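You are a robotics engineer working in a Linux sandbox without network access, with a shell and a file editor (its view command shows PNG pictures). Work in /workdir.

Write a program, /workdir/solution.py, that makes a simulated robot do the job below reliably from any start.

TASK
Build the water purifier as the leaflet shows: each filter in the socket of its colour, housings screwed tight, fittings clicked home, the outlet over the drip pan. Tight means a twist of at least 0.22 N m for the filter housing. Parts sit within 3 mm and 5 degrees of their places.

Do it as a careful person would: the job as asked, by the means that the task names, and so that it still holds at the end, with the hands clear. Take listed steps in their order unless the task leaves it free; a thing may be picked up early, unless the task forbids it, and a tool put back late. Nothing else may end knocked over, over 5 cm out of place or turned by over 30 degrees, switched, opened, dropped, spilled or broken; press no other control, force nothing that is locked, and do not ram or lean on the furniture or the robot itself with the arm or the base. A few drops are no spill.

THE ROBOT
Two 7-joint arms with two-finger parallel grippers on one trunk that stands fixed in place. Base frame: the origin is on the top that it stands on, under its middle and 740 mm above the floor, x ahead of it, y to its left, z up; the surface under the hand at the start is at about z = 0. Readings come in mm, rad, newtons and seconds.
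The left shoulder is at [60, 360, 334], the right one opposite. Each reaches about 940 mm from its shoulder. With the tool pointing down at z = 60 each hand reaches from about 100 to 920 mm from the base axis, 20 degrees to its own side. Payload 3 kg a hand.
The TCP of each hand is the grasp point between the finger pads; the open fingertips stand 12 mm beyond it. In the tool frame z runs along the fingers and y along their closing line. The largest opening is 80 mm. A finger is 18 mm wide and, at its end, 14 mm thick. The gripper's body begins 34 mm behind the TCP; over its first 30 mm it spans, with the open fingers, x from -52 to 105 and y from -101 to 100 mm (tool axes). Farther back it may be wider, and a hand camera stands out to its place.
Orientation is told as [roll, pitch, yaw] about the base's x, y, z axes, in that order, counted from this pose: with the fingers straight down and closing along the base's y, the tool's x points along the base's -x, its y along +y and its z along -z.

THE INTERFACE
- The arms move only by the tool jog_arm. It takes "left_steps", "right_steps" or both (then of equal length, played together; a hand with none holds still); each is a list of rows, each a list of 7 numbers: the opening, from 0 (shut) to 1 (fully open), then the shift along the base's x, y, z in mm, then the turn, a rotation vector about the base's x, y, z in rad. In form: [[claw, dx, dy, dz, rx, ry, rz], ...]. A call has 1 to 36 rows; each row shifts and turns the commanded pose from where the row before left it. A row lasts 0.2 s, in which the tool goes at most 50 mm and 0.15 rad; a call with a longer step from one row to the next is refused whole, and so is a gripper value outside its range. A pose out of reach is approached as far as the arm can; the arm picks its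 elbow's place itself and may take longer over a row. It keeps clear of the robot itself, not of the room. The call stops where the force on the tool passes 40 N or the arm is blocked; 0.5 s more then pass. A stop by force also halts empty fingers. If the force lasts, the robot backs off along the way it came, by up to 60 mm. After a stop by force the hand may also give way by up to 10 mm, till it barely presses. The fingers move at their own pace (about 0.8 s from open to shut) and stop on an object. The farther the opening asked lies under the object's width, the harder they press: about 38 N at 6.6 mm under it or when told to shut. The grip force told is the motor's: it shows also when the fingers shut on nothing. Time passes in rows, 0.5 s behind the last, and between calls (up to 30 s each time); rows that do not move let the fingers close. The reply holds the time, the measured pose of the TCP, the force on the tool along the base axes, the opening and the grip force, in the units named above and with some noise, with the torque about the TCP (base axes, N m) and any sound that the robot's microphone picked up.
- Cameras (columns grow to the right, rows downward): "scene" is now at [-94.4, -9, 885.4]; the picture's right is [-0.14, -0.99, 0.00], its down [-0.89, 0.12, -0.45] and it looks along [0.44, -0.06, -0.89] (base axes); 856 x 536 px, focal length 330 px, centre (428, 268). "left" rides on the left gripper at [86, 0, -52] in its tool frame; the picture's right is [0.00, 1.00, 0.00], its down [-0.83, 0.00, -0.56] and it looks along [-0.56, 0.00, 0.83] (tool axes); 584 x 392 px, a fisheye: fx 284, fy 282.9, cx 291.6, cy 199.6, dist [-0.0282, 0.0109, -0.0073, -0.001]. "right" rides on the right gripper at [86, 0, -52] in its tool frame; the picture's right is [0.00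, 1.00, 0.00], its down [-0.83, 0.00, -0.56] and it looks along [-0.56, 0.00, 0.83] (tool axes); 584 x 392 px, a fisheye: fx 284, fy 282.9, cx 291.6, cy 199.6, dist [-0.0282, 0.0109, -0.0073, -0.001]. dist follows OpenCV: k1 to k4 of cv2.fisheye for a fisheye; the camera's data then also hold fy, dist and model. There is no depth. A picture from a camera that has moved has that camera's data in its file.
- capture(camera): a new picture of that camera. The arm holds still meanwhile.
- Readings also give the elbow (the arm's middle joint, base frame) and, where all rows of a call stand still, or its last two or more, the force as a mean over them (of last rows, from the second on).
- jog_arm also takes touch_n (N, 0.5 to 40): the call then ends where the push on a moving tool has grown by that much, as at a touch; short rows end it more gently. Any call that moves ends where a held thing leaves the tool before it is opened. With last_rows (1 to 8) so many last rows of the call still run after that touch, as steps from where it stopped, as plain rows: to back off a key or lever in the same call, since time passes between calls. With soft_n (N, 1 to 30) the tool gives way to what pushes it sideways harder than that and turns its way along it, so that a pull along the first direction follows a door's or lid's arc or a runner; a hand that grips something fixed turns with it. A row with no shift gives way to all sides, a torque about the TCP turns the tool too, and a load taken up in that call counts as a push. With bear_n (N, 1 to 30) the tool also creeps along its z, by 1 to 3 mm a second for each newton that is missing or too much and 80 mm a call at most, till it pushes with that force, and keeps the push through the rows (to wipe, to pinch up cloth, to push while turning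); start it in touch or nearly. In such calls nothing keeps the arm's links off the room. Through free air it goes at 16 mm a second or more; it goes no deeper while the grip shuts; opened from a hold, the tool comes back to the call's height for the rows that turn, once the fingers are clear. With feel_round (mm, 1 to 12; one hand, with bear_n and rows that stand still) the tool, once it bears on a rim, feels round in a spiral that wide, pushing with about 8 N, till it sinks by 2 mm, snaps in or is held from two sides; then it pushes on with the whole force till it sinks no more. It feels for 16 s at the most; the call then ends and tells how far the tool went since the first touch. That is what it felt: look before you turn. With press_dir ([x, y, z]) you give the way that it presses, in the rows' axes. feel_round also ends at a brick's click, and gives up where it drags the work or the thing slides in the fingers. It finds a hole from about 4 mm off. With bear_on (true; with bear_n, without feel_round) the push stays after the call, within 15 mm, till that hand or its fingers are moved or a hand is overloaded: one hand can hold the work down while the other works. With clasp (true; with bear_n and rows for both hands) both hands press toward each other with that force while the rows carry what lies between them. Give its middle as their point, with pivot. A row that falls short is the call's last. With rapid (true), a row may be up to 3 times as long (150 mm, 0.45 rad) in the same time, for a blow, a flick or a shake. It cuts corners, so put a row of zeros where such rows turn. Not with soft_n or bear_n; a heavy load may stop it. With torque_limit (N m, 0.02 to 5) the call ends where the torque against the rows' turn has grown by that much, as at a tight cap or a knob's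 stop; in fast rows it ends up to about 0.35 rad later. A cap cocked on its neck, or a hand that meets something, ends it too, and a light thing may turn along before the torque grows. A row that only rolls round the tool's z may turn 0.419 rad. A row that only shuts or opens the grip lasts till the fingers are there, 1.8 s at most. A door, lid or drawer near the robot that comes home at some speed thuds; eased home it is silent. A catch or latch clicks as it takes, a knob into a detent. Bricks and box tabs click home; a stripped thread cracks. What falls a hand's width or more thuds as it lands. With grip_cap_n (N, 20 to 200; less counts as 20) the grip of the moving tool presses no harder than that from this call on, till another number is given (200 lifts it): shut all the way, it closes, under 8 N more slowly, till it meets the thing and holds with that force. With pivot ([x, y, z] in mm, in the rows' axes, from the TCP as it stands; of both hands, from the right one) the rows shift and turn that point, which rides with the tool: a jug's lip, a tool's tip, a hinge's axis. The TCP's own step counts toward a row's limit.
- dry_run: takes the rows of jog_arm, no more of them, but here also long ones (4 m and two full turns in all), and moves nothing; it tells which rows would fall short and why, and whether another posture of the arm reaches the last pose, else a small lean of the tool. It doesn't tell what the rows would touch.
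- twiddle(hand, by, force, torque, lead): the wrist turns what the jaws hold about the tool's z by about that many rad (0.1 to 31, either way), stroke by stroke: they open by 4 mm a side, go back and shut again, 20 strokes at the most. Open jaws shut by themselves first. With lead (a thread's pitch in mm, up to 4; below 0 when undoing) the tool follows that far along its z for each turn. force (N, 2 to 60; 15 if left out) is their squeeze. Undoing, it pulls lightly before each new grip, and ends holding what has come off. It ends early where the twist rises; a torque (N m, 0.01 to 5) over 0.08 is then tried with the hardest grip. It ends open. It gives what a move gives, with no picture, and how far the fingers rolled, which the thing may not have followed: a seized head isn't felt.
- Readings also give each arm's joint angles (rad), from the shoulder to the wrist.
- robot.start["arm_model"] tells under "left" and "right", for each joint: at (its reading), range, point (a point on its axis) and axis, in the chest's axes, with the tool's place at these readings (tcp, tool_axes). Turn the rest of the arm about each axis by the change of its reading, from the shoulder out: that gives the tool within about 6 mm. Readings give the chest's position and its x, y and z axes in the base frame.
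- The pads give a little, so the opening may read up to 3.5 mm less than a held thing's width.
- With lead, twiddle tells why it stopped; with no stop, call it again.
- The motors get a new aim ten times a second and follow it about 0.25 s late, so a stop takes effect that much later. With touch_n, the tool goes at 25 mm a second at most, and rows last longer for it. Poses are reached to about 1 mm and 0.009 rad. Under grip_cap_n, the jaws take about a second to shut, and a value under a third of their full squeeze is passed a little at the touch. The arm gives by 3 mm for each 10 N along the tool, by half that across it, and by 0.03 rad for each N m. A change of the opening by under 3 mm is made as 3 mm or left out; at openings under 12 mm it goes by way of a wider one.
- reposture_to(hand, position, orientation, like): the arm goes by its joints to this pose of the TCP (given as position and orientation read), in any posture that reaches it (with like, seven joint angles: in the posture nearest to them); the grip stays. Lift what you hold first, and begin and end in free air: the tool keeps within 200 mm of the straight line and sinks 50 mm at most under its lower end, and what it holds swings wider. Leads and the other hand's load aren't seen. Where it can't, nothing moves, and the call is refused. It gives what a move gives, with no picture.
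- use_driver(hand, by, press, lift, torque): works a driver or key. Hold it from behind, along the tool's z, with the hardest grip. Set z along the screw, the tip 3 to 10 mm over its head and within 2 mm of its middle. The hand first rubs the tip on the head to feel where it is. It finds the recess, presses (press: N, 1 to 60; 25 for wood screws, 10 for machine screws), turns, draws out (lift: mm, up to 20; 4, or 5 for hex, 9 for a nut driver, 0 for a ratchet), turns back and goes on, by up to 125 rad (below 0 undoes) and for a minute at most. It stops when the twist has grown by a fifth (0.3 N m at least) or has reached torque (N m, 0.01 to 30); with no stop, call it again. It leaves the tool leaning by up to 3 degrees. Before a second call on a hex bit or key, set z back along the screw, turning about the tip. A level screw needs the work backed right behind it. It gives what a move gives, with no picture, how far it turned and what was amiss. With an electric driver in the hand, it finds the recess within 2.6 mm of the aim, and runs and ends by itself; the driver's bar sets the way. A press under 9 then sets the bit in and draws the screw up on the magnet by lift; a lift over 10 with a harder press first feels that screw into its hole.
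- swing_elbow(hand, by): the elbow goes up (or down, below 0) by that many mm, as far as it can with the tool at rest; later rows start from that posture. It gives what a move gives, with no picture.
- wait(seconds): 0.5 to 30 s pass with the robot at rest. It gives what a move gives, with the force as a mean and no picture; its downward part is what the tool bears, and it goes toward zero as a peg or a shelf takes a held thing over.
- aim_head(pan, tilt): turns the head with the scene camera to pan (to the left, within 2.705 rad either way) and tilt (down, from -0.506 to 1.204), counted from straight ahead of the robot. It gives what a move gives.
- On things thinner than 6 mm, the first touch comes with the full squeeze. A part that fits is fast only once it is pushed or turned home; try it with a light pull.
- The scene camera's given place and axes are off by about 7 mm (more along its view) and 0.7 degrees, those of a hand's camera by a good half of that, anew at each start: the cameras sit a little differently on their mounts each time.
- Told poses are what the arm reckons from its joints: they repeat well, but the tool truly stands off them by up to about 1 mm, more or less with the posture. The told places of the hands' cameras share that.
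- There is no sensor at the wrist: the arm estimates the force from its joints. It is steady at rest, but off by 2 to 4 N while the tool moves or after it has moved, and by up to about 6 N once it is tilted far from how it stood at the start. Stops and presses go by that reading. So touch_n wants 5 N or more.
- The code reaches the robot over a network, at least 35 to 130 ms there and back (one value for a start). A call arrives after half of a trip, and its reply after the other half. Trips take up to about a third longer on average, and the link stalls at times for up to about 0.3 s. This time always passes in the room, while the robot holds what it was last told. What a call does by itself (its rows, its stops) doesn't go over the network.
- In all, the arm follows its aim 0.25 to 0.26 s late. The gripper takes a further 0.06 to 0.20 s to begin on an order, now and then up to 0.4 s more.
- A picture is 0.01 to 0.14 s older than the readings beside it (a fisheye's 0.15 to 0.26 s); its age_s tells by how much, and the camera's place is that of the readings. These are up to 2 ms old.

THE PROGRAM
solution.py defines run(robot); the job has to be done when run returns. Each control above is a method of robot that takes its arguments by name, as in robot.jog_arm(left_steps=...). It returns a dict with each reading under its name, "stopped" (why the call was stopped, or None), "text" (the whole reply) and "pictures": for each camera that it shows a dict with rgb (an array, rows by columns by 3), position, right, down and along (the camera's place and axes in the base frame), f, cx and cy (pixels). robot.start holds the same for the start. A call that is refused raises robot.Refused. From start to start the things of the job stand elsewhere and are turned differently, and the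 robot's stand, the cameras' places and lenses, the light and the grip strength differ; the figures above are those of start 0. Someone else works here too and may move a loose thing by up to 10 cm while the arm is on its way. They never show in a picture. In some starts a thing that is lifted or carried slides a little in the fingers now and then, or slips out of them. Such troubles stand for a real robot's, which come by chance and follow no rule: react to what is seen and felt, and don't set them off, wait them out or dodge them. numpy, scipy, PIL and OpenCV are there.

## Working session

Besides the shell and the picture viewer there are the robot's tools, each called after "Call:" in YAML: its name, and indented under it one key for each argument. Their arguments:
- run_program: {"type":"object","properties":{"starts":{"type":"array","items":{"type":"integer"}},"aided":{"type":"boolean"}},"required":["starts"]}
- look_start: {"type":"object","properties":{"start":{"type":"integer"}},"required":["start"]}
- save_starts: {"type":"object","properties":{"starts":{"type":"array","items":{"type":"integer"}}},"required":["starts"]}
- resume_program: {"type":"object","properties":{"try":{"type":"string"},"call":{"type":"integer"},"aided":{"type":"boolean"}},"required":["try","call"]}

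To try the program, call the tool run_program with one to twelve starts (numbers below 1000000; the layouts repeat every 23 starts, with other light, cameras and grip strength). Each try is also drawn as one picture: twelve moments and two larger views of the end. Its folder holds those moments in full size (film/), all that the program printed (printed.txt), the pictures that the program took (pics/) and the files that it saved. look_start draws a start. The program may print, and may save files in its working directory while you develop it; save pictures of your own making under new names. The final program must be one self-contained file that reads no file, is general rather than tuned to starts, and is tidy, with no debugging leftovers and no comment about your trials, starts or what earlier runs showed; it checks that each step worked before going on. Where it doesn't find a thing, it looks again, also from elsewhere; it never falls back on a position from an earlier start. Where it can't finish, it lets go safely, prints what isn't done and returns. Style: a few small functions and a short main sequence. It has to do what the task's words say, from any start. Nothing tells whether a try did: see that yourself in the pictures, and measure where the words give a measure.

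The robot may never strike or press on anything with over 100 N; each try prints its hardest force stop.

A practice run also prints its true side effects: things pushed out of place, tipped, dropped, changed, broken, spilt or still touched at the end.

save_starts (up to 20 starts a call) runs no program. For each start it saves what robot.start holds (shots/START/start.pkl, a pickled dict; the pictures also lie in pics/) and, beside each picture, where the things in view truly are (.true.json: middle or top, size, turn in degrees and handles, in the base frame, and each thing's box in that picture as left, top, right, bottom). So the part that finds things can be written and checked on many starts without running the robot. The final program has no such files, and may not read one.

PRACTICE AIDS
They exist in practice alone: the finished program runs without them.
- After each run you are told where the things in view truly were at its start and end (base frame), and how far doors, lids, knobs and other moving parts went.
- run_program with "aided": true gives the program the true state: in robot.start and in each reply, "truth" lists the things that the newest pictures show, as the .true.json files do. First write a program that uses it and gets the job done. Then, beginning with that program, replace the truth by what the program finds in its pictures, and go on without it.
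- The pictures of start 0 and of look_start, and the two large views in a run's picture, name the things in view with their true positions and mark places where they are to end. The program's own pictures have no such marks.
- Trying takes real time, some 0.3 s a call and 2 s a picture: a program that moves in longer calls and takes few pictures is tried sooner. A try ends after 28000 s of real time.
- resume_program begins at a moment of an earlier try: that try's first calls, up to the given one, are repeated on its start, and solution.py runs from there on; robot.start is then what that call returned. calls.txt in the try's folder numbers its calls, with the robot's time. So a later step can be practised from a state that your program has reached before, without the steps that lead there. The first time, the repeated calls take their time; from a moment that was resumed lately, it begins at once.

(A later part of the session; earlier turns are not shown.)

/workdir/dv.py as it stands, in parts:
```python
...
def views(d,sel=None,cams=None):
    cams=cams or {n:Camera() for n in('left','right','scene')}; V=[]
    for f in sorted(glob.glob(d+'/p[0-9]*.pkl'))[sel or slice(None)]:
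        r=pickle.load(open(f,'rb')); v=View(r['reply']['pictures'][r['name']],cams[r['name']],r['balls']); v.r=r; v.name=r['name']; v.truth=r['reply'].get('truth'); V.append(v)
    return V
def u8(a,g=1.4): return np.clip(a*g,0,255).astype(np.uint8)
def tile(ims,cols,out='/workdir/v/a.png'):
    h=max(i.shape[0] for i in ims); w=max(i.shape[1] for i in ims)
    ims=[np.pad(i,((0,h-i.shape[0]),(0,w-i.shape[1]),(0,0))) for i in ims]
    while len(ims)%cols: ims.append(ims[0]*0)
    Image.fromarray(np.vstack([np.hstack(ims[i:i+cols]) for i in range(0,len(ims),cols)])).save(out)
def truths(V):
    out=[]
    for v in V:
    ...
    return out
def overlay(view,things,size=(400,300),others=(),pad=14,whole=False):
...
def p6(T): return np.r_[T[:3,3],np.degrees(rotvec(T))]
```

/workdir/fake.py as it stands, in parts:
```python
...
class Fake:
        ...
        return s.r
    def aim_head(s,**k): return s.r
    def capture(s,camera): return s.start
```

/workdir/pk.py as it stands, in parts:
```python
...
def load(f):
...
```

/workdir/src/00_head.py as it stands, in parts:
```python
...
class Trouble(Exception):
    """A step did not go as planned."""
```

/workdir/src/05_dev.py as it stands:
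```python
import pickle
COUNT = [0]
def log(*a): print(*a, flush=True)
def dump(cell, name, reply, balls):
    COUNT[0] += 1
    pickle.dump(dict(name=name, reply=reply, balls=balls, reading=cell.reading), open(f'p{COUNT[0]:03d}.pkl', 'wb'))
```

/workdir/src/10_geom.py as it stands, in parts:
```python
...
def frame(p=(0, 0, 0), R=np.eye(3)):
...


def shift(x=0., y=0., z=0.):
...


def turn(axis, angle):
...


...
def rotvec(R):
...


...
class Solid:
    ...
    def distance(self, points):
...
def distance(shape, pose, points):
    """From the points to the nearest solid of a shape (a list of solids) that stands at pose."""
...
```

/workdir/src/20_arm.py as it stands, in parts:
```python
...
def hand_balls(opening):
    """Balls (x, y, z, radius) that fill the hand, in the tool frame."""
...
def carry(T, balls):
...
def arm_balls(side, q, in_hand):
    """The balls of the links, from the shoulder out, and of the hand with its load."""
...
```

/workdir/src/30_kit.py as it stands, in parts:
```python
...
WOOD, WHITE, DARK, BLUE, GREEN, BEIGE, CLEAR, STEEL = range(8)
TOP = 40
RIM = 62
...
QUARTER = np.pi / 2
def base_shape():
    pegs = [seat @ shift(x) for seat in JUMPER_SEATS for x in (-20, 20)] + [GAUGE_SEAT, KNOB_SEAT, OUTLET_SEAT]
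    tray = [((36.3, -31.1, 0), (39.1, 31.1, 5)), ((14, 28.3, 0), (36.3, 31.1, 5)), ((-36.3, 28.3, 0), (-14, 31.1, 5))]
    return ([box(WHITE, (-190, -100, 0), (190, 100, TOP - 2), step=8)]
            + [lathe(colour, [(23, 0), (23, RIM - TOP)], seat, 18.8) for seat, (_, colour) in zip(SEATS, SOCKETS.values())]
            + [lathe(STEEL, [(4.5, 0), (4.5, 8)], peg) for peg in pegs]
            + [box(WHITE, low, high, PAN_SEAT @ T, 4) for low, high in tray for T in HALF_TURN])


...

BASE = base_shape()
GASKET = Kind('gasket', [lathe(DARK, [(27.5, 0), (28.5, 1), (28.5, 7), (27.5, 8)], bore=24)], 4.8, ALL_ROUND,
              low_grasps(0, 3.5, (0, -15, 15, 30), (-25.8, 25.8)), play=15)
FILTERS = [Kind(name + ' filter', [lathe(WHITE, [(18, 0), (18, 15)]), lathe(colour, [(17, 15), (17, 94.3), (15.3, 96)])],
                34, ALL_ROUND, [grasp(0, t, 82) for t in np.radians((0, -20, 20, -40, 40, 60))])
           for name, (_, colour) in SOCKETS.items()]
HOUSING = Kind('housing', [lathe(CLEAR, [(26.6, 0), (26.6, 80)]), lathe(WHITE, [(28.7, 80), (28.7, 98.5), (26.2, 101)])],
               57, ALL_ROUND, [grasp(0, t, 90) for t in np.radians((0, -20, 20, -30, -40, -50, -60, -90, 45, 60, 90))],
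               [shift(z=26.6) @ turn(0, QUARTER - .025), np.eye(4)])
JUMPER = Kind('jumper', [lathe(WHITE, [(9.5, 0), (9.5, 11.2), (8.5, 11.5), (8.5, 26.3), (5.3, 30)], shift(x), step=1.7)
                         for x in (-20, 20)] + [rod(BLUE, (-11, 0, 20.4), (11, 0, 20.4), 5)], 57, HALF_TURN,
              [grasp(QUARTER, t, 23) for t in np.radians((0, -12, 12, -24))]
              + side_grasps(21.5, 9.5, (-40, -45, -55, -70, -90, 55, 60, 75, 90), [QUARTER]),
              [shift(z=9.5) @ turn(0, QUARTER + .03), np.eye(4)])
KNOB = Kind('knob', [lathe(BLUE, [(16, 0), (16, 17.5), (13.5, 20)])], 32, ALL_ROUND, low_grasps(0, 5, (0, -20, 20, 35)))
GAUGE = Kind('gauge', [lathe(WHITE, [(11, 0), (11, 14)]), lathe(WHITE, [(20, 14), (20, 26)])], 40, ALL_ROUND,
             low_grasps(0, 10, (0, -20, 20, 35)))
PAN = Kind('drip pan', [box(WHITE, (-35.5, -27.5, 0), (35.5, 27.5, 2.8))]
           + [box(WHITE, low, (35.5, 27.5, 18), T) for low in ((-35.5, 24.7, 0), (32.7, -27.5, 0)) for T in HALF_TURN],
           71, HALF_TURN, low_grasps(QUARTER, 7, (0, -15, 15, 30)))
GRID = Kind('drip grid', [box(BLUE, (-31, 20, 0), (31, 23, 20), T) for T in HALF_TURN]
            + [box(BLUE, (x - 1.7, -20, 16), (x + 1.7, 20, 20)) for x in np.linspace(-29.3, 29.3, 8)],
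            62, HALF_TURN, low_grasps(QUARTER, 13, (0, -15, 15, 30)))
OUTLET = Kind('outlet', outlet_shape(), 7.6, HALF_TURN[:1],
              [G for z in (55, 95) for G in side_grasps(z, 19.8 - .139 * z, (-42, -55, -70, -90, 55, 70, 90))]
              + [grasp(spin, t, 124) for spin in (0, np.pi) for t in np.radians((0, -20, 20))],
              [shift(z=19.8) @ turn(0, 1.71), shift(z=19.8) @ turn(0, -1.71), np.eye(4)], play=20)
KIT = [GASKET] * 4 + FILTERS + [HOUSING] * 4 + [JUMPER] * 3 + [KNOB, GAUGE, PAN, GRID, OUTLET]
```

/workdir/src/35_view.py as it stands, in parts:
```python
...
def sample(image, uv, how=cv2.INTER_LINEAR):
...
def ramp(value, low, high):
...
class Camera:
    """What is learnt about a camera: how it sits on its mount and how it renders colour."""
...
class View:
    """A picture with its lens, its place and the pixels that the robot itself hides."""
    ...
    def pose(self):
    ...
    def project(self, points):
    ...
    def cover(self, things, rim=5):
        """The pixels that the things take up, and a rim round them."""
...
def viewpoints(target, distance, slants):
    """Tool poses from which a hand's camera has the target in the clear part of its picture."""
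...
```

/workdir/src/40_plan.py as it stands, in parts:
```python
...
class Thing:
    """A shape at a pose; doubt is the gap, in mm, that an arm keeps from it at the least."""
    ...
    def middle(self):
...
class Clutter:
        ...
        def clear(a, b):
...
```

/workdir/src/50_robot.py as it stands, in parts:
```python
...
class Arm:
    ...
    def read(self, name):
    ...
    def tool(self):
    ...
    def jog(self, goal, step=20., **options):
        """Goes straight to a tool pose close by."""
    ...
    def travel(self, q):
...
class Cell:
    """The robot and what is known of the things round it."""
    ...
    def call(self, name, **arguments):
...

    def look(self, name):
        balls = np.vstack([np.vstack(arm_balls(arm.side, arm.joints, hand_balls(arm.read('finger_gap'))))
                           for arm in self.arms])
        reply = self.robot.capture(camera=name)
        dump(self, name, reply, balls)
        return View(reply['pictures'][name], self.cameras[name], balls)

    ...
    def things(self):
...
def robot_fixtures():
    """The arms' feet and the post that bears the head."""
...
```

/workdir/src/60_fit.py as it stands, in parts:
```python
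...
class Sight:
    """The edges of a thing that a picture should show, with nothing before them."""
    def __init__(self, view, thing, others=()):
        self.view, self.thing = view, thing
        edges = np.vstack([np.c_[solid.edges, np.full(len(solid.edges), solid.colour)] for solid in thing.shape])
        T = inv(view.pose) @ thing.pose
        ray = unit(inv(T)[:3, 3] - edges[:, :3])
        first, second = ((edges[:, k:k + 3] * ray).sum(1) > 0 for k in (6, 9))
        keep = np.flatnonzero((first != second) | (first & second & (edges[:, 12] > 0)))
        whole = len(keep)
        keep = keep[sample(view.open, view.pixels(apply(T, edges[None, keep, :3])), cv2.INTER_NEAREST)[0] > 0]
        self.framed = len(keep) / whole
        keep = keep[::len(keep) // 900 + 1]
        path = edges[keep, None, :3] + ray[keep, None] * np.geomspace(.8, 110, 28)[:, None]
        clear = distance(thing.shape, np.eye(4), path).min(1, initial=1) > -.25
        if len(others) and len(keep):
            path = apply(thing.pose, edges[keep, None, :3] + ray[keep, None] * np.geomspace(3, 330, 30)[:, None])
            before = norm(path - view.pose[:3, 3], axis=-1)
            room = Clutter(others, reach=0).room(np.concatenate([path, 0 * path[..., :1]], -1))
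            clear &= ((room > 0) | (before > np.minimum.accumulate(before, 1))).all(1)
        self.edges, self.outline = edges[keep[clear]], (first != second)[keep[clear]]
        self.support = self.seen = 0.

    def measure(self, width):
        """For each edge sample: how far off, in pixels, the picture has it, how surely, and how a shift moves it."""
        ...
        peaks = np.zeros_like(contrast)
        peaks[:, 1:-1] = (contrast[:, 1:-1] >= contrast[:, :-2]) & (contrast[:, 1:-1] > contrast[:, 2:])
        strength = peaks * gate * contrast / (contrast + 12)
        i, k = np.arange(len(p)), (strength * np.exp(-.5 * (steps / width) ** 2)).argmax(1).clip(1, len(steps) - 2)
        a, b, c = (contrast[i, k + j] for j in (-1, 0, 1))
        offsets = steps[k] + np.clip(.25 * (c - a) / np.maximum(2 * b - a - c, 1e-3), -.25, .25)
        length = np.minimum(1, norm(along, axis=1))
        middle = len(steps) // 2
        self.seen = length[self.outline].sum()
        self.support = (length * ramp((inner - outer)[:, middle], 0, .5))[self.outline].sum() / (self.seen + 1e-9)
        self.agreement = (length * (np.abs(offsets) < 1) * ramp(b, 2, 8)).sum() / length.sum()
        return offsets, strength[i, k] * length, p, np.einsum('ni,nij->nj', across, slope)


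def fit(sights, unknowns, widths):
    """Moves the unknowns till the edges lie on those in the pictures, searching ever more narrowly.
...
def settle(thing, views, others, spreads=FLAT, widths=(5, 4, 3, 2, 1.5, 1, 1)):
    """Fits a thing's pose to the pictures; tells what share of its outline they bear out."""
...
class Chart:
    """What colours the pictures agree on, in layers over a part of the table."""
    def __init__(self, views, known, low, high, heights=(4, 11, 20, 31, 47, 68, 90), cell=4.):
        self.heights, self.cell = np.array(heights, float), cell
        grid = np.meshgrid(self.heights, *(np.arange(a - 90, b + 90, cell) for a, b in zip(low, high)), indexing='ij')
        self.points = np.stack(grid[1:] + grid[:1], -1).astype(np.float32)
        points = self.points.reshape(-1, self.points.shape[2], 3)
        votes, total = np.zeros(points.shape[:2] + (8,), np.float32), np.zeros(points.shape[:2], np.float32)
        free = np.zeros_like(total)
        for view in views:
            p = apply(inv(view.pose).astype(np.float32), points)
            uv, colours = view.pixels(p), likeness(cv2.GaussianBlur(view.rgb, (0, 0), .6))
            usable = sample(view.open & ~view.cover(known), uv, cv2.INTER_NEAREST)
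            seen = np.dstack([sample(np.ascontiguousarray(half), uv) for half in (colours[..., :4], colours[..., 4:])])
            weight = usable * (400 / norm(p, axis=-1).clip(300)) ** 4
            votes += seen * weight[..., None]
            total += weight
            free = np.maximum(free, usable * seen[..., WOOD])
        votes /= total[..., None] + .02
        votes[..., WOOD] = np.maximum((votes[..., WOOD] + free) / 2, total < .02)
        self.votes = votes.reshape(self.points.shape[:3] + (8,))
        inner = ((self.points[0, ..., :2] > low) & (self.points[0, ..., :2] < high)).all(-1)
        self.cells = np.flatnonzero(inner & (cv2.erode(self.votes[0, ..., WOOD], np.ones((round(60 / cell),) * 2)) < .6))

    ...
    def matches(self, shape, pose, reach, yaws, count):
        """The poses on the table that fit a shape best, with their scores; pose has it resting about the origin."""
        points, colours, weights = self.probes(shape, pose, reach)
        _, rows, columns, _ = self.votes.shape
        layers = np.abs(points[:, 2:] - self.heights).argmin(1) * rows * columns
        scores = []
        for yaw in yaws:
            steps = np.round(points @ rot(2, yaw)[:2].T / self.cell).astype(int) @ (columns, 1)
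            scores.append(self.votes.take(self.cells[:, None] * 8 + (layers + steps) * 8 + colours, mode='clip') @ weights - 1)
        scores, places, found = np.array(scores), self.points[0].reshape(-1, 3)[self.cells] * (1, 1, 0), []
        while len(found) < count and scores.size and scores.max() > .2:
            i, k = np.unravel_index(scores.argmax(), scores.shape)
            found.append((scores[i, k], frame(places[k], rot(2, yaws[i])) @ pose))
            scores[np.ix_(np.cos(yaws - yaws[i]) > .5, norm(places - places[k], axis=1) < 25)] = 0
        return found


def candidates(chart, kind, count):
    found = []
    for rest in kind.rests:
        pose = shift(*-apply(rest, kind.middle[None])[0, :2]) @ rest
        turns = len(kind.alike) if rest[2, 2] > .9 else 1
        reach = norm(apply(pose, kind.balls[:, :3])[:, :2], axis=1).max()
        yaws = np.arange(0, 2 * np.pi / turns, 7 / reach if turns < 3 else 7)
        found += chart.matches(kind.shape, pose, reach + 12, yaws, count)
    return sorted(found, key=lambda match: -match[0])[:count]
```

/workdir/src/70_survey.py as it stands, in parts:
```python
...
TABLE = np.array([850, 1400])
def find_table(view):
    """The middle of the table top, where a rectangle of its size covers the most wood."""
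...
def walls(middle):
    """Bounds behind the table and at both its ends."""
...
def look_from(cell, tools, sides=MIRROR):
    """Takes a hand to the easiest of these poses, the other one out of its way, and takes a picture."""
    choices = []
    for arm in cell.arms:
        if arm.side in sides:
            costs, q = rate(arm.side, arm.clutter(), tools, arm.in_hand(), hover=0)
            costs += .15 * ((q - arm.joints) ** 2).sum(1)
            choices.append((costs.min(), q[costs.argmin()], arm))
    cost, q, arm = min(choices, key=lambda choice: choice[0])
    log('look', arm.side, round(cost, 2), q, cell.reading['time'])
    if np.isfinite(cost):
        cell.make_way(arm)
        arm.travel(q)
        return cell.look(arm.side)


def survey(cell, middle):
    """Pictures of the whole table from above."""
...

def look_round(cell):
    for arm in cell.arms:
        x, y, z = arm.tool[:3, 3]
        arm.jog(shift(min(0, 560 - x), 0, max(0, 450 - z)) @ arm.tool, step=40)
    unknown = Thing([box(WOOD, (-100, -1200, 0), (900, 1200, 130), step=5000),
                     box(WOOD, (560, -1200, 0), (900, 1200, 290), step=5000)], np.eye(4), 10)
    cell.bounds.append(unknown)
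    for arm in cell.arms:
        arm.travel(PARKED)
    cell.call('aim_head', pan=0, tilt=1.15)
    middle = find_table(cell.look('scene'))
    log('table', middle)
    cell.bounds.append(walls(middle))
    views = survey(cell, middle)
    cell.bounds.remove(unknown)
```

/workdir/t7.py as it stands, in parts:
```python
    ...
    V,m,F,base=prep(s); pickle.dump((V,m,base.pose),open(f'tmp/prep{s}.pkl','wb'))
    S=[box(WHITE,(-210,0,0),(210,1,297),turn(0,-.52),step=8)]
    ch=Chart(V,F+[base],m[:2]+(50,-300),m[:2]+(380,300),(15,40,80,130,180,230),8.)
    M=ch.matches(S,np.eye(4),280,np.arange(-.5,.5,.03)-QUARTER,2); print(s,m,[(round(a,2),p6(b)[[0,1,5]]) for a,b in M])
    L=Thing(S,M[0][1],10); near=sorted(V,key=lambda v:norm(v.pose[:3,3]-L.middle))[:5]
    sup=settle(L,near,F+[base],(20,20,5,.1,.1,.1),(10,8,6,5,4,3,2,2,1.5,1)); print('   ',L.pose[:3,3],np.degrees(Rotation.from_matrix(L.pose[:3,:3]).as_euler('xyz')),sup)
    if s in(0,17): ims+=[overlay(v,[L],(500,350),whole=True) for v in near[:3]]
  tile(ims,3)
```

View /workdir/v/a.png

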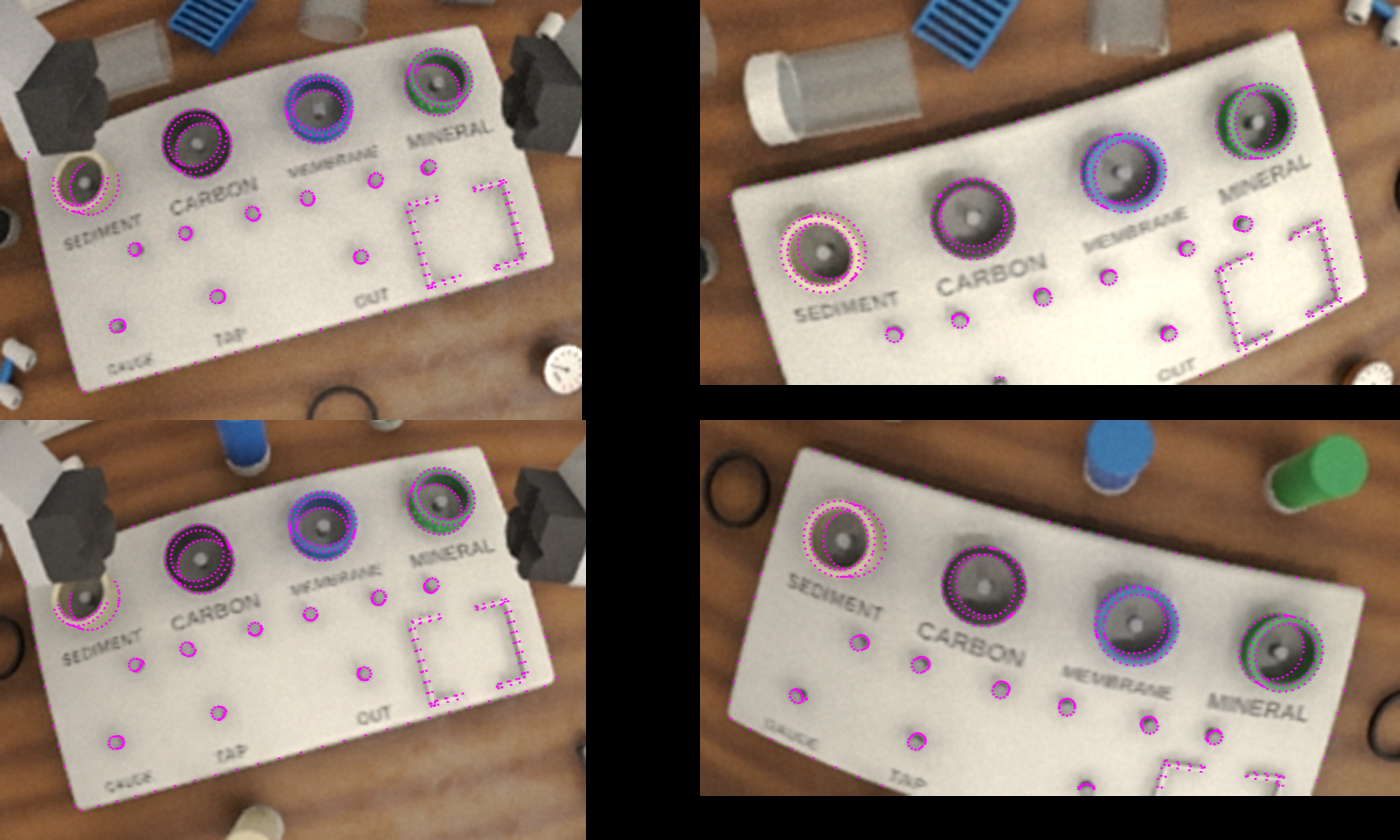

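```bash
cd /workdir; cat > t9.py <<'EOF'
from t7 import *
def old(files,cams):
    V=[]
    for f in files:
        r=pickle.load(open(f,'rb')); n=list(r['pictures'])[0]; st=r['state']
        balls=np.vstack([np.vstack(arm_balls(h,np.array(st[h+'_joint angles']),hand_balls(st[h+'_finger_gap']))) for h in MIRROR])
        v=View(r['pictures'][n],cams[n],balls); v.name=n; V.append(v)
    return V
if __name__=='__main__':
  for fs in (.985,.9925,1,1.0075,1.015):
    cams={n:Camera() for n in('left','right','scene')}
    V=views('runs/012_start0',None,cams)[3:9]+old(sorted(glob.glob('runs/008_start0/*_a.pkl')),cams)
    for v in V: v.lens['f']*=fs; v.lens['fy']*=fs
    base=Thing(BASE,shift(335,-150)@turn(2,-QUARTER),2); F=robot_fixtures(); t=[v.told.copy() for v in V]
    for ws,sl in(((6,5,4,3),0),((2,2,1.5),1),((1,1,1),1)):
        S=[Sight(v,base,F) for v in V]
        fit(S,[(base,(20,20,.5,.001,.001,.1),frame(base.middle))]+[(cams[c],(4,4,6,.008,.008,.008),None) for c in MIRROR]+[(v,(.1,.1,.1,.0001,.0001,.0001),None) for v in V if sl],ws)
    R=[s.measure(1) for s in S]; o=np.concatenate([r[0] for r in R]); w=np.concatenate([r[1] for r in R])
    print(fs,p6(base.pose),p6(cams['left'].mount),p6(cams['right'].mount),(w*np.minimum(o*o,1)).sum()/w.sum(),np.array([p6(inv(a)@v.told) for a,v in zip(t,V)]).std(0))
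    if fs==1:
        print([round(norm(v.pose[:3,3]-base.middle)) for v in V])
        E=np.vstack([s.edges for s in S]); ol=np.concatenate([s.outline for s in S]); sc=np.concatenate([norm(r[3],axis=1) for r in R])
        for name,m in dict(slabtop=(E[:,13]==WHITE)&(E[:,2]>37)&(E[:,2]<39),slabbot=(E[:,13]==WHITE)&(E[:,2]<1),traytop=(E[:,13]==WHITE)&(E[:,2]>44),traybot=(E[:,13]==WHITE)&(abs(E[:,2]-40)<.1),pegtop=(E[:,13]==STEEL)&(E[:,2]>47.9),pegbot=(E[:,13]==STEEL)&(E[:,2]<40.1),pegside=(E[:,13]==STEEL)&(abs(E[:,5])>.9),socktop=np.isin(E[:,13],(DARK,BLUE,GREEN))&(E[:,2]>61.9),sockbot=np.isin(E[:,13],(DARK,BLUE,GREEN))&(E[:,2]<40.1),sockside=np.isin(E[:,13],(DARK,BLUE,GREEN))&(abs(E[:,5])>.9)).items():
            for k in (1,0):
                mm=m&(ol==k)&(w>.02)
                if mm.sum()>20: print('   ',name,'outline' if k else 'crease',mm.sum(),np.percentile(o[mm]/sc[mm],[25,50,75]),w[mm].mean().round(2))
EOF
python t9.py
```

```text
0.985 [ 335.07 -150.36    0.22   -0.     -0.04  -90.07] [-0.55  1.43  8.58 -0.28  0.22 -0.  ] [-2.43  2.57  0.81 -0.   -0.25  0.54] 0.3029675404252377 [0.06 0.09 0.03 0.   0.   0.  ]
0.9925 [ 335.15 -150.39    0.2     0.01   -0.07  -90.05] [-0.15  1.44  6.13 -0.29  0.14 -0.02] [-2.45  2.7  -1.84  0.01 -0.24  0.52] 0.2838048746534555 [0.07 0.08 0.02 0.   0.   0.  ]
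1 [ 335.24 -150.39    0.19    0.02   -0.09  -90.07] [ 0.81  1.58  3.67 -0.27 -0.05 -0.03] [-3.09  2.74 -4.64  0.01 -0.12  0.53] 0.28703759772984344 [0.06 0.08 0.02 0.   0.   0.  ]
[531, 518, 472, 443, 524, 524, 333, 316, 377, 376, 260, 366, 363, 333, 371, 340, 341, 323, 383, 384, 267, 373]
    slabtop outline 1243 [-0.9  -0.6  -0.24] 0.79
    slabtop crease 258 [-0.64 -0.24  0.29] 0.16
    slabbot outline 236 [-2.6  -1.24 -0.69] 0.68
    traytop outline 693 [-0.51  0.09  0.6 ] 0.19
    traytop crease 656 [-0.55 -0.2   0.13] 0.19
    traybot outline 613 [-0.9  -0.37  0.22] 0.22
    pegtop outline 1212 [0.   0.39 0.74] 0.17
    pegtop crease 1142 [-0.9   0.21  0.92] 0.19
    pegbot outline 1158 [-0.62 -0.35 -0.02] 0.21
    pegside outline 769 [-0.44 -0.09  0.22] 0.11
    socktop outline 2348 [-0.35  0.03  0.33] 0.66
    socktop crease 2290 [-0.08  0.4   0.87] 0.17
    sockbot outline 2029 [-0.4  -0.09  0.24] 0.68
    sockside outline 708 [0.01 0.27 0.55] 0.47
1.0075 [ 335.29 -150.38    0.25    0.01   -0.06  -90.07] [ 1.98  1.79  1.17 -0.24 -0.28 -0.03] [-3.47  2.83 -7.54  0.02 -0.06  0.54] 0.30929238141145543 [0.06 0.07 0.02 0.   0.   0.  ]
1.015 [ 335.3  -150.39    0.21   -0.02   -0.05  -90.09] [ 3.22  1.72 -1.07 -0.26 -0.52 -0.03] [ -3.69   2.83 -10.16   0.02  -0.02   0.56] 0.3355016777804281 [0.06 0.07 0.03 0.   0.   0.  ]
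```

```bash
cd /workdir; python - <<'EOF'
s=open('/workdir/src/30_kit.py').read()
s=s.replace("box(WHITE, (-190, -100, 0), (190, 100, TOP - 2), step=8)","box(WHITE, (-189.4, -99.4, 2), (189.4, 99.4, TOP - 2), step=8)").replace("[(23, 0), (23, RIM - TOP)], seat, 18.8)","[(23.1, 0), (23.1, RIM - TOP)], seat, 18.5)").replace("[(4.5, 0), (4.5, 8)]","[(4.5, 0), (4.5, 8.5)]")
s=s.replace("BASE = base_shape()\n","""BASE = base_shape()
LEAFLET = [box(WHITE, (-210, 0, 0), (210, 8, 297), turn(0, -.52), 8), box(WHITE, (-210, 20, 0), (210, 150, 20), step=40)]
""")
open('/workdir/src/30_kit.py','w').write(s)
s=open('/workdir/t7.py').read()
s=s.replace("S=[box(WHITE,(-210,0,0),(210,1,297),turn(0,-.52),step=8)]","S=[box(WHITE,(-210,0,0),(210,1,297),turn(0,-.52),step=8)]").replace("(15,40,80,130,180,230),8.","(6,20),8.").replace("ch.matches(S,","ch.matches(LEAFLET,")
open('/workdir/t7.py','w').write(s)
EOF
python t7.py
```

```text
0 [ 366. -138.    0.] [(np.float64(0.44), array([ 686.  , -208.  ,  -85.99])), (np.float64(0.42), array([ 686.  , -144.  ,  -91.15]))]
    [ 669.56 -188.12   -0.13] [ -2.6    1.01 -89.43] 0.11848494541206583
1 [372.5  55.    0. ] [(np.float64(0.5), array([692.5 , -31.  , -85.99])), (np.float64(0.5), array([692.5 ,  25.  , -91.15]))]
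    [687.78 -25.43   0.11] [  0.45   2.92 -86.03] 0.06583694541230865
17 [365.   5.   0.] [(np.float64(0.51), array([685.  , -89.  , -85.99])), (np.float64(0.51), array([677.  , -57.  , -89.43]))]
    [693.81 -84.6    0.29] [  0.63  -1.32 -83.05] 0.09057010242133649
4 [370.  257.5   0. ] [(np.float64(0.53), array([690.  , 235.5 , -91.15])), (np.float64(0.5), array([682.  , 203.5 , -89.43]))]
    [679.18 233.05   0.54] [  2.1   -0.88 -90.4 ] 0.19147838019871857
10 [373.08  33.08   0.  ] [(np.float64(0.54), array([693.08,  75.08, -91.15])), (np.float64(0.51), array([693.08,  43.08, -85.99]))]
    [688.79  55.7    0.98] [ -2.19  -1.41 -89.94] 0.18532095397980797
21 [365.62 270.62   0.  ] [(np.float64(0.5), array([677.62, 224.62, -89.43])), (np.float64(0.47), array([685.62, 288.62, -91.15]))]
    [670.61 217.67   1.65] [ -2.56  -3.98 -92.95] 0.11907845443242641
```

View /workdir/v/a.png

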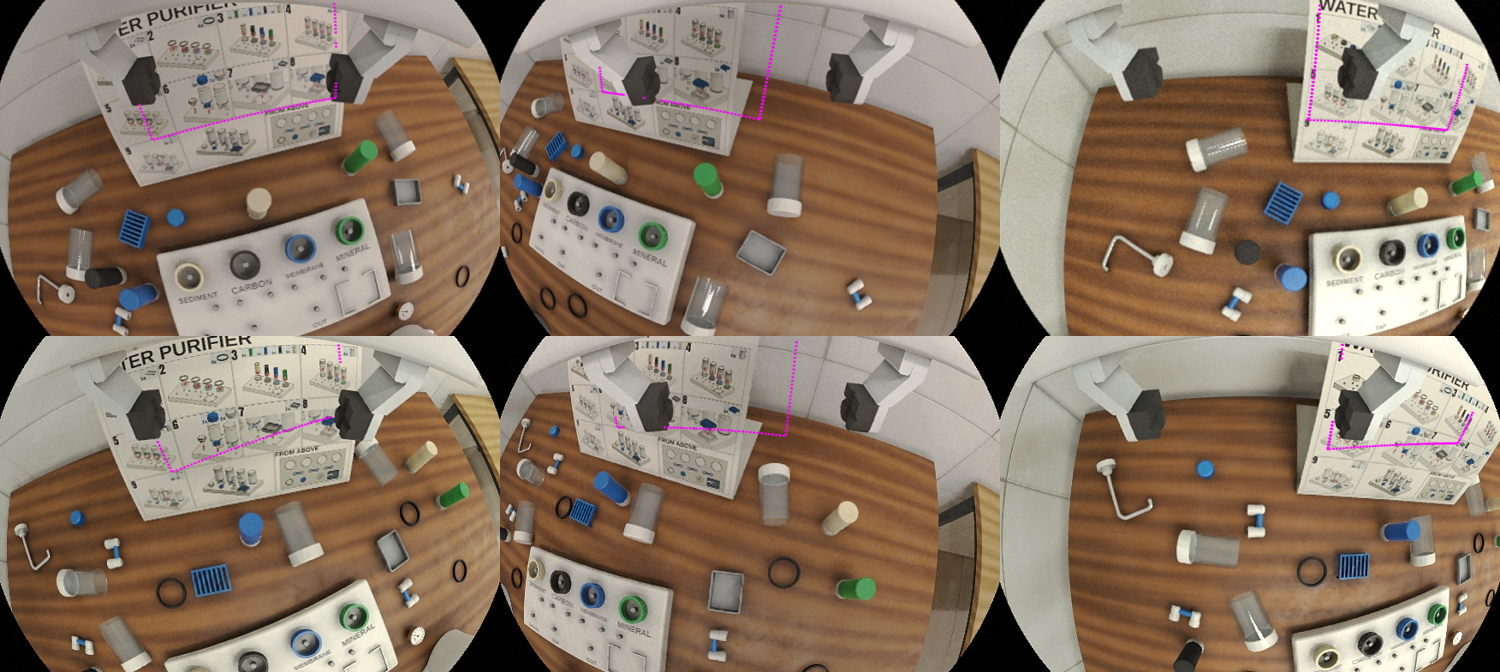

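```bash
cd /workdir; python - <<'EOF'
s=open('/workdir/src/60_fit.py').read()
s=s.replace("np.arange(a - 90, b + 90, cell)","np.arange(a - 25 * cell, b + 25 * cell, cell)").replace("np.maximum((votes[..., WOOD] + free) / 2, total < .02)","np.where(total < .02, .5, (votes[..., WOOD] + free) / 2)")
open('/workdir/src/60_fit.py','w').write(s)
s=open('/workdir/t7.py').read()
s=s.replace("m[:2]+(50,-300),m[:2]+(380,300),(6,20),8.","m[:2]+(50,-300),m[:2]+(380,300),(6,20),10.")
s=s.replace("    L=Thing(S,","    if s in(0,17): ims2+=[u8(np.hstack([ch.votes[0][...,[0,1,1]],ch.votes[1][...,[0,1,1]]]).repeat(2,0).repeat(2,1),255)]\n    L=Thing(S,").replace("  ims=[]","  ims=[];ims2=[]").replace("tile(ims,3)","tile(ims+ims2,3)")
open('/workdir/t7.py','w').write(s)
EOF
python t7.py
```

```text
0 [ 366. -138.    0.] [(np.float64(0.47), array([ 556.  , -148.  ,  -91.15])), (np.float64(0.42), array([ 556.  , -178.  ,  -89.43]))]
    [ 571.83 -149.23    5.07] [ -0.01   0.   -90.05] 0.8034786364361847
1 [372.5  55.    0. ] [(np.float64(0.55), array([542.5 ,  45.  , -92.86])), (np.float64(0.53), array([542.5 ,  15.  , -89.43]))]
    [558.97  40.22   3.12] [ -0.03  -0.09 -92.25] 0.7444622782378569
17 [365.   5.   0.] [(np.float64(0.51), array([545.  , -15.  , -92.86])), (np.float64(0.51), array([ 535. , -115. ,  -96.3]))]
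    [561.8  -14.38   6.31] [ -0.77  -0.12 -93.53] 0.8130985119529072
4 [370.  257.5   0. ] [(np.float64(0.51), array([580.  , 237.5 , -87.71])), (np.float64(0.48), array([570.  , 207.5 , -82.55]))]
    [581.46 240.13   3.81] [  0.79  -0.04 -89.29] 0.758813026049972
10 [373.08  33.08   0.  ] [(np.float64(0.51), array([573.08,  63.08, -87.71])), (np.float64(0.47), array([553.08,  43.08, -85.99]))]
    [570.59  67.24   4.35] [  0.35  -0.08 -87.54] 0.7684196209353665
21 [365.62 270.62   0.  ] [(np.float64(0.5), array([555.62, 280.62, -89.43])), (np.float64(0.47), array([565.62, 150.62, -85.99]))]
    [571.93 296.19   4.76] [ -0.17  -0.04 -89.49] 0.792809093677088
```

```bash
cd /workdir; python - <<'EOF'
s=open('/workdir/src/30_kit.py').read()
s=s.replace("LEAFLET = [box(WHITE, (-210, 0, 0), (210, 8, 297), turn(0, -.52), 8), box(WHITE, (-210, 20, 0), (210, 150, 20), step=40)]",
"LEAFLET = [box(WHITE, (-210, 0, 4), (210, 3, 301), turn(0, -.52), 8), box(WHITE, (-205, 15, 0), (205, 150, 21), step=40)]")
open('/workdir/src/30_kit.py','w').write(s)
EOF
cat >> src/60_fit.py <<'EOF'


def overlaps(thing, others):
    balls = carry(thing.pose, thing.kind.balls) * (1, 1, 1, 0)
    return any(distance(other.shape, other.pose, balls[:, :3]).min() < -2 or other.kind and norm(other.middle - thing.middle) < 24
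               for other in others if norm(other.middle - thing.middle) < 350)


def nearest_views(views, point, count):
    """The views that show a point best: from close by, well within the picture and not behind the robot."""
    def flaw(view):
        spots = point + 25 * np.r_[np.eye(3)[:2], -np.eye(3)[:2], np.zeros((1, 3))]
        shown = sample(view.open, view.project(spots)[None], cv2.INTER_NEAREST).mean()
        return norm(view.pose[:3, 3] - point) / (shown + .01)
    return sorted(views, key=flaw)[:count]


def recognise(views, known, lost, low, high):
    """Gives the lost parts the poses at which the pictures show such parts, where they do."""
    chart, offers = Chart(views, known, low, high), []
    for kind in dict.fromkeys(part.kind for part in lost):
        matches = candidates(chart, kind, 2 * sum(part.kind is kind for part in lost) + 2)
        for score, pose in matches:
            guess = Thing(kind.shape, pose, 0, kind)
            if score > .5 * matches[0][0] and not overlaps(guess, known):
                support = settle(guess, nearest_views(views, guess.middle, 3), known, widths=(3, 2, 2, 1.5, 1, 1))
                offers.append((score + support, guess, score, support))
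    found = []
    for merit, guess, score, support in sorted(offers, key=lambda offer: -offer[0]):
        part = next((part for part in lost if part.kind is guess.kind and part not in found), None)
        taken = merit > .8 and part and not overlaps(guess, found)
        if taken:
            part.pose = guess.pose
            found.append(part)
        OFFERS.append((guess, score, support, bool(taken)))
    return found
EOF
echo "OFFERS = []" >> src/05_dev.py
cat > t10.py <<'EOF'
from t7 import *
import sys
ims=[]
for s in map(int,sys.argv[1:]):
    V,m,bp=pickle.load(open(f'tmp/prep{s}.pkl','rb')); F=robot_fixtures(); base=Thing(BASE,bp,2); T=truths(V); t0=time.time()
    ch=Chart(V,F+[base],m[:2]+(50,-300),m[:2]+(380,300),(6,20),10.)
    Ls=[Thing(LEAFLET,p,10) for _,p in ch.matches(LEAFLET,np.eye(4),250,np.arange(-.5,.5,.03)-QUARTER,4)]
    sup=[settle(L,nearest_views(V,L.middle,4),F+[base],widths=(10,8,6,4,3,2,1.5)) for L in Ls]; L=Ls[np.argmax(sup)]; print(s,'leaflet',np.round(sup,2),p6(L.pose),round(time.time()-t0,1))
    parts=[Thing(k.shape,None,4,k) for k in KIT]; OFFERS.clear()
    found=recognise(V,F+[base,L],parts,m[:2]-TABLE/2+20,m[:2]+TABLE/2-20); print(len(found),round(time.time()-t0,1))
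    out={}
    for g,sc,su,tk in OFFERS:
        t=min(T,key=lambda t:norm(t['centre']-g.middle)); e=norm(t['centre']-g.middle)
        out.setdefault(g.kind.name,[]).append(('*' if tk else '')+f'{sc:.2f}+{su:.2f}'+(f'({e:.0f})' if e<15 else ''))
    for k,v in out.items(): print('  ',k,*v)
    for p in found:
        if p.kind in(JUMPER,OUTLET,HOUSING,GAUGE,KNOB): ims.append(overlay(nearest_views(V,p.middle,1)[0],[p],(150,150),pad=6))
tile(ims,10)
EOF
python t10.py 0 10 4
```

```text
0 leaflet [0.7  0.7  0.38 0.34] [ 570.02 -149.4     1.11    0.13   -0.09  -90.03] 0.7
19 19.6
   jumper *0.78+0.97 *0.74+0.98 *0.69+0.87 0.58+0.72 0.48+0.63 0.51+0.53 0.52+0.52 0.52+0.48
   housing *0.81+0.93(2) *0.73+0.89(1) *0.67+0.84(1) *0.72+0.72(2) 0.66+0.71(2) 0.55+0.59(2) 0.54+0.58(1) 0.56+0.55(4) 0.50+0.33 0.49+0.25
   knob *0.78+0.95 0.56+0.44 0.45+0.44 0.39+0.41
   gasket *0.70+0.95(2) *0.63+0.95(2) *0.44+0.88(2) *0.37+0.80(1)
   gauge *0.78+0.76(3) 0.69+0.53 0.56+0.31 0.54+0.32
   carbon filter *0.37+0.87(1) 0.21+0.18
   mineral filter *0.37+0.78(2)
   drip pan *0.38+0.71(3) 0.37+0.34 0.38+0.32 0.34+0.28
   drip grid *0.75+0.26(0) 0.51+0.16(8) 0.52+0.11(9)
   membrane filter *0.28+0.73(2)
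   sediment filter *0.26+0.69(2) 0.23+0.26
   outlet 0.67+0.15 0.65+0.17 0.64+0.14
10 leaflet [0.71 0.71 0.71 0.47] [568.58  66.83   0.88   0.05  -0.13 -87.51] 0.7
19 19.1
   knob *0.79+0.95 0.56+0.44 0.43+0.44 0.42+0.44
   jumper *0.74+0.97 *0.72+0.98 *0.63+0.97 0.55+0.60 0.48+0.64 0.53+0.54 0.51+0.52 0.44+0.52
   gasket *0.65+0.97(1) *0.62+0.98(1) *0.48+0.96(1) *0.52+0.85(2)
   housing *0.73+0.83(1) *0.67+0.84(1) *0.78+0.63(2) 0.60+0.65(3) 0.64+0.59(1) 0.63+0.51(5) 0.46+0.26 0.43+0.27 0.48+0.21 0.43+0.12
   outlet *0.72+0.74 0.64+0.16 0.62+0.16 0.62+0.13
   gauge 0.66+0.68 *0.74+0.55(1) 0.52+0.39 0.58+0.28
   sediment filter *0.40+0.82(2)
   membrane filter *0.35+0.86(1)
   mineral filter *0.31+0.85(3)
   carbon filter *0.36+0.80(2) 0.21+0.16
   drip grid *0.77+0.28(2) 0.49+0.14(0)
   drip pan *0.33+0.53(1) 0.30+0.29 0.36+0.16 0.33+0.18
4 leaflet [0.7  0.69 0.7  0.42] [579.48 240.07   0.25   0.09   0.01 -89.26] 0.6
18 18.5
   jumper *0.71+0.96 *0.76+0.86 *0.63+0.83 0.56+0.55 0.50+0.59 0.49+0.56 0.53+0.51 0.51+0.44
   housing *0.71+0.88(3) *0.69+0.87(2) *0.70+0.79(3) *0.72+0.71(7) 0.60+0.71(2) 0.59+0.59(2) 0.58+0.59(3) 0.59+0.57(8) 0.44+0.29 0.48+0.22
   knob *0.78+0.79 0.57+0.43 0.44+0.42 0.40+0.39
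   gauge *0.80+0.72(3) 0.68+0.49 0.54+0.27 0.55+0.20
   gasket *0.52+0.94(2) *0.61+0.73(2) 0.37+0.22 0.38+0.14
   outlet *0.69+0.69 0.69+0.13 0.68+0.13 0.67+0.14
   sediment filter *0.37+0.83(3) 0.23+0.14
   membrane filter *0.33+0.82(2) 0.22+0.14
   mineral filter *0.34+0.78(3) 0.22+0.14
   carbon filter *0.36+0.71(2) 0.21+0.18 0.22+0.14
   drip pan *0.33+0.63(3) 0.32+0.63(3) 0.38+0.40 0.32+0.29
   drip grid *0.70+0.21(3) 0.52+0.14(1)
```

View /workdir/v/a.png

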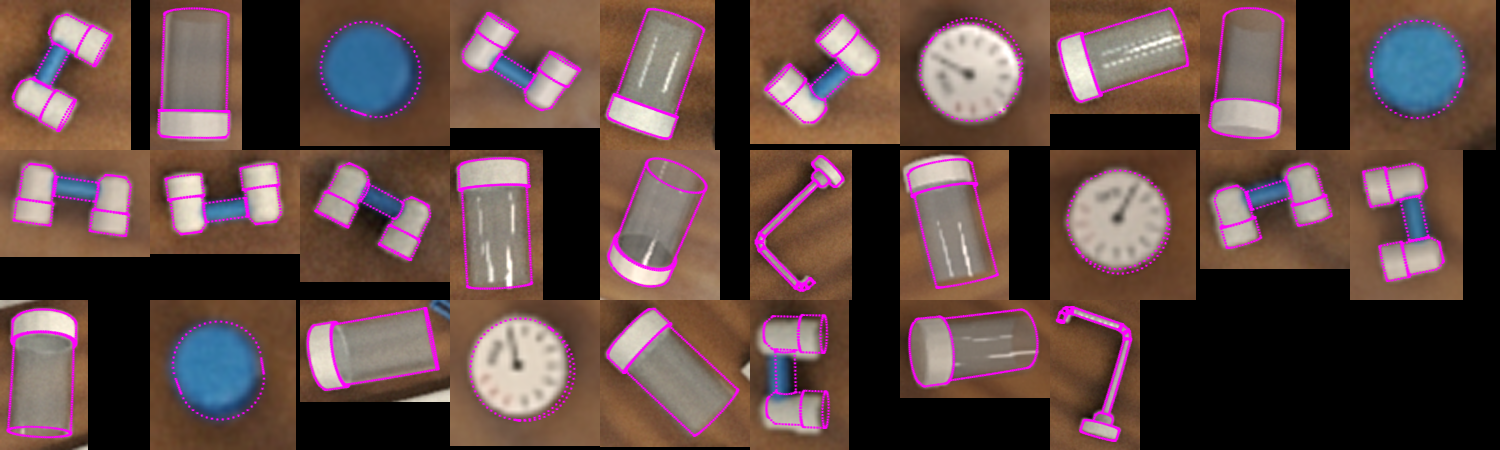

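```bash
cd /workdir; python - <<'EOF'
s=open('/workdir/src/60_fit.py').read()
a=s.index("def recognise(")
s=s[:a]+'''def recognise(views, known, lost, low, high):
    """Gives the lost parts the poses at which the pictures show such parts, where they do."""
    chart, known = Chart(views, known, low, high), list(known)
    for kind in PLAINEST_FIRST:
        wanted, offers = [part for part in lost if part.kind is kind], []
        for score, pose in candidates(chart, kind, 8 + 2 * len(wanted)) if wanted else ():
            guess = Thing(kind.shape, pose, 0, kind)
            if len(offers) < 2 * len(wanted) + 2 and not overlaps(guess, known):
                support = settle(guess, nearest_views(views, guess.middle, 3), known, widths=(3, 2, 2, 1.5, 1, 1))
                offers.append((score + support, support, guess))
        for merit, support, guess in sorted(offers, key=lambda offer: -offer[0]):
            taken = wanted and support > .5 and not overlaps(guess, known)
            OFFERS.append((guess, merit - support, support, bool(taken)))
            if taken:
                known.append(wanted.pop())
                known[-1].pose = guess.pose
'''
s=s.replace("    return sorted(found, key=lambda match: -match[0])[:count]","    return sorted(found, key=lambda match: -match[0])")
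s=s.replace('''        self.support = self.seen = 0.
''','''        self.inside = view.cover([thing], 1)
        self.support = self.seen = self.agreement = 0.
''').replace('''        self.seen = length[self.outline].sum()
        self.support = (length * ramp((inner - outer)[:, middle], 0, .5))[self.outline].sum() / (self.seen + 1e-9)
''','''        rim = length * self.outline * (sample(self.inside, (uv + 3 * across)[None], cv2.INTER_NEAREST)[0] == 0)
        self.seen = rim.sum()
        self.support = rim @ ramp((inner - outer)[:, middle], 0, .5) / (self.seen + 1e-9)
''')
s=s.replace('''            usable = sample(''','''            colours[..., DARK] = cv2.dilate(colours[..., DARK], np.ones((2, 2)))
            usable = sample(''') if 0 else s
s=s.replace("scores.max() > .2","scores.max() > .12")
open('/workdir/src/60_fit.py','w').write(s)
s=open('/workdir/src/30_kit.py').read()
s+="PLAINEST_FIRST = FILTERS + [GRID, KNOB, HOUSING, JUMPER, OUTLET, GAUGE, PAN, GASKET]\n"
open('/workdir/src/30_kit.py','w').write(s)
s=open('/workdir/src/50_robot.py').read()
s=s.replace('''    def look(self, name):
''','''    def look(self, name):
        self.call('wait', seconds=.5)
''')
open('/workdir/src/50_robot.py','w').write(s)
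s=open('/workdir/src/70_survey.py').read()
a=s.index("def look_round(")
s=s[:a]+'''def find_base(cell, views):
    chart = Chart(views, cell.fixtures, cell.middle[:2] - TABLE / 2, cell.middle[:2] + TABLE / 2, (20, 38, 56), 8.)
    matches = chart.matches(BASE, np.eye(4), 215, np.arange(0, 2 * np.pi, .05), 1)
    if not matches or matches[0][0] < .45:
        raise Trouble('the purifier base is not to be seen')
    return Thing(BASE, matches[0][1], 1.5)


def calibrate(cell, views):
    """Fits the base's pose and the hand cameras' seats on their mounts to pictures of the base."""
    base = cell.base
    for widths, slack in (((7, 6, 5, 4, 3), .01), ((3, 2, 2, 1.5), .1), ((1.5, 1, 1), .1)):
        unknowns = [(base, (20, 20, .1, .0005, .0005, .1), frame(base.middle))]
        unknowns += [(cell.cameras[side], (4, 4, 6, .008, .008, .008), None) for side in MIRROR]
        unknowns += [(view, np.repeat([slack, slack / 1000], 3), None) for view in views]
        fit([Sight(view, base, cell.fixtures) for view in views], unknowns, widths)


def circle_base(cell):
    """Pictures of the base from several sides, with either hand."""
    views = []
    for arm in sorted(cell.arms, key=lambda arm: -norm(arm.joints - PARKED)):
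        for k, spins in enumerate(np.array([[8, 7, 6, 5], [2, 3, 1, 4], [22, 21, 23, 20], [16, 17, 18, 19]])):
            tools = viewpoints(cell.base.middle + (0, 0, TOP), (270, 230)[k % 2], (0, .25, .5))
            views.append(look_from(cell, tools.reshape(24, -1, 4, 4)[spins].reshape(-1, 4, 4), [arm.side]))
    return [view for view in views if view]


def find_leaflet(cell, views):
    chart = Chart(views, cell.things(), cell.middle[:2] + (0, -400), cell.middle[:2] + (380, 400), (6, 20), 10.)
    matches = chart.matches(LEAFLET, np.eye(4), 250, np.arange(-.5, .5, .03) - QUARTER, 6)
    guesses = [Thing(LEAFLET, pose, 6) for _, pose in matches]
    support = [settle(guess, nearest_views(views, guess.middle, 4), cell.things(), widths=(10, 8, 6, 4, 3, 2, 1.5))
               for guess in guesses]
    log('leaflet', np.round(support, 2))
    if max(support, default=0) < .4:
        raise Trouble('the leaflet is not to be seen')
    return guesses[np.argmax(support)]


def look_round(cell):
    for arm in cell.arms:
        x, y, z = arm.tool[:3, 3]
        arm.jog(shift(min(0, 560 - x), 0, max(0, 450 - z)) @ arm.tool, step=40)
    unknown = Thing([box(WOOD, (-100, -1200, 0), (900, 1200, 110), step=5000),
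                     box(WOOD, (560, -1200, 0), (900, 1200, 290), step=5000)], np.eye(4), 10)
    cell.bounds.append(unknown)
    for arm in cell.arms:
        arm.travel(PARKED)
    cell.call('aim_head', pan=0, tilt=1.15)
    cell.middle = find_table(cell.look('scene'))
    log('table', cell.middle)
    cell.bounds.append(walls(cell.middle))
    views = survey(cell, cell.middle)
    cell.base = find_base(cell, views)
    close = circle_base(cell)
    calibrate(cell, close + nearest_views(views, cell.base.middle, 6))
    log('base', p6(cell.base.pose), [p6(cell.cameras[side].mount) for side in MIRROR])
    views += close
    cell.fixtures.append(find_leaflet(cell, views))
    cell.parts = [Thing(kind.shape, None, 3, kind) for kind in KIT]
    recognise(views, cell.things(), cell.parts, cell.middle[:2] - TABLE / 2 + 20, cell.middle[:2] + TABLE / 2 - 20)
    cell.bounds.remove(unknown)
'''
s=s.replace("    log('look', arm.side, round(cost, 2), q, cell.reading['time'])\n","")
open('/workdir/src/70_survey.py','w').write(s)
EOF
cat >> src/05_dev.py <<'EOF'
def p6(T): return np.r_[T[:3, 3], np.degrees(rotvec(T))]
def save(cell, name='state.pkl'):
    pickle.dump(dict(middle=cell.middle, base=cell.base.pose, leaflet=cell.fixtures[-1].pose, parts=[(p.pose, p.seat) for p in cell.parts],
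                     cams={n: (c.mount, c.woods) for n, c in cell.cameras.items()}), open(name, 'wb'))
def load(cell, name):
    s = pickle.load(open(name, 'rb')); cell.middle = s['middle']; cell.base = Thing(BASE, s['base'], 1.5); cell.bounds.append(walls(cell.middle))
    cell.fixtures.append(Thing(LEAFLET, s['leaflet'], 6)); cell.parts = [Thing(k.shape, p, 3, k) for k, (p, _) in zip(KIT, s['parts'])]
    for p, (_, seat) in zip(cell.parts, s['parts']): p.seat = seat
    for n, (m, w) in s['cams'].items(): cell.cameras[n].mount, cell.cameras[n].woods = m, w
EOF
sed -i 's/    def aim_head(s,\*\*k): return s.r/    def aim_head(s,**k): return s.r\n    def wait(s,**k): return s.r/' fake.py
cat > solution.py <<'EOF'
import sys; sys.path.insert(0,'/workdir')
from dev import *
def run(robot):
    cell=Cell(robot); look_round(cell); save(cell); print('end',cell.reading['time'],'lost',[p.kind.name for p in cell.parts if p.pose is None], 'weakest %.2f'%min(o[2] for o in OFFERS if o[3]))
EOF
sed -i 's/found=recognise(\(.*\)); print(len(found)/recognise(\1); found=[p for p in parts if p.pose is not None]; print(len(found)/' t10.py; python t10.py 0 | cut -c1-170
```

```text
0 leaflet [0.8  0.8  0.47 0.34] [ 570.02 -149.39    1.12    0.12   -0.09  -90.03] 0.7
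19 21.2
   sediment filter *0.26+0.68(2) 0.23+0.24 0.20+0.16 0.17+0.13
   carbon filter *0.37+0.85(1) 0.21+0.20 0.19+0.19 0.16+0.08
   membrane filter *0.28+0.71(2) 0.20+0.16 0.19+0.15 0.16+0.15
   mineral filter *0.37+0.75(2) 0.20+0.16 0.16+0.16 0.14+0.12
   drip grid *0.75+0.81(0) 0.51+0.26(8) 0.52+0.24(9) 0.36+0.29
   knob *0.78+0.95 0.39+0.42
   housing *0.81+0.97(2) *0.73+0.91(1) *0.67+0.87(1) 0.66+0.81(2) *0.72+0.73(2) 0.55+0.66(2) 0.54+0.65(1) 0.56+0.57(4) 0.50+0.38 0.49+0.27
   jumper *0.78+0.98 *0.74+0.98 *0.69+0.90 0.58+0.71 0.48+0.65 0.52+0.52 0.51+0.49 0.52+0.38
   outlet 0.65+0.21 0.67+0.17 0.63+0.18 0.64+0.16
   gauge *0.78+0.76(3) 0.69+0.53
   drip pan *0.38+0.82(3) 0.38+0.35 0.33+0.39
   gasket *0.70+0.95(2) *0.63+0.97(2) *0.44+0.90(2) *0.37+0.81(1) 0.29+0.29 0.27+0.24 0.28+0.16 0.27+0.12 0.20+0.15 0.20+0.13
```

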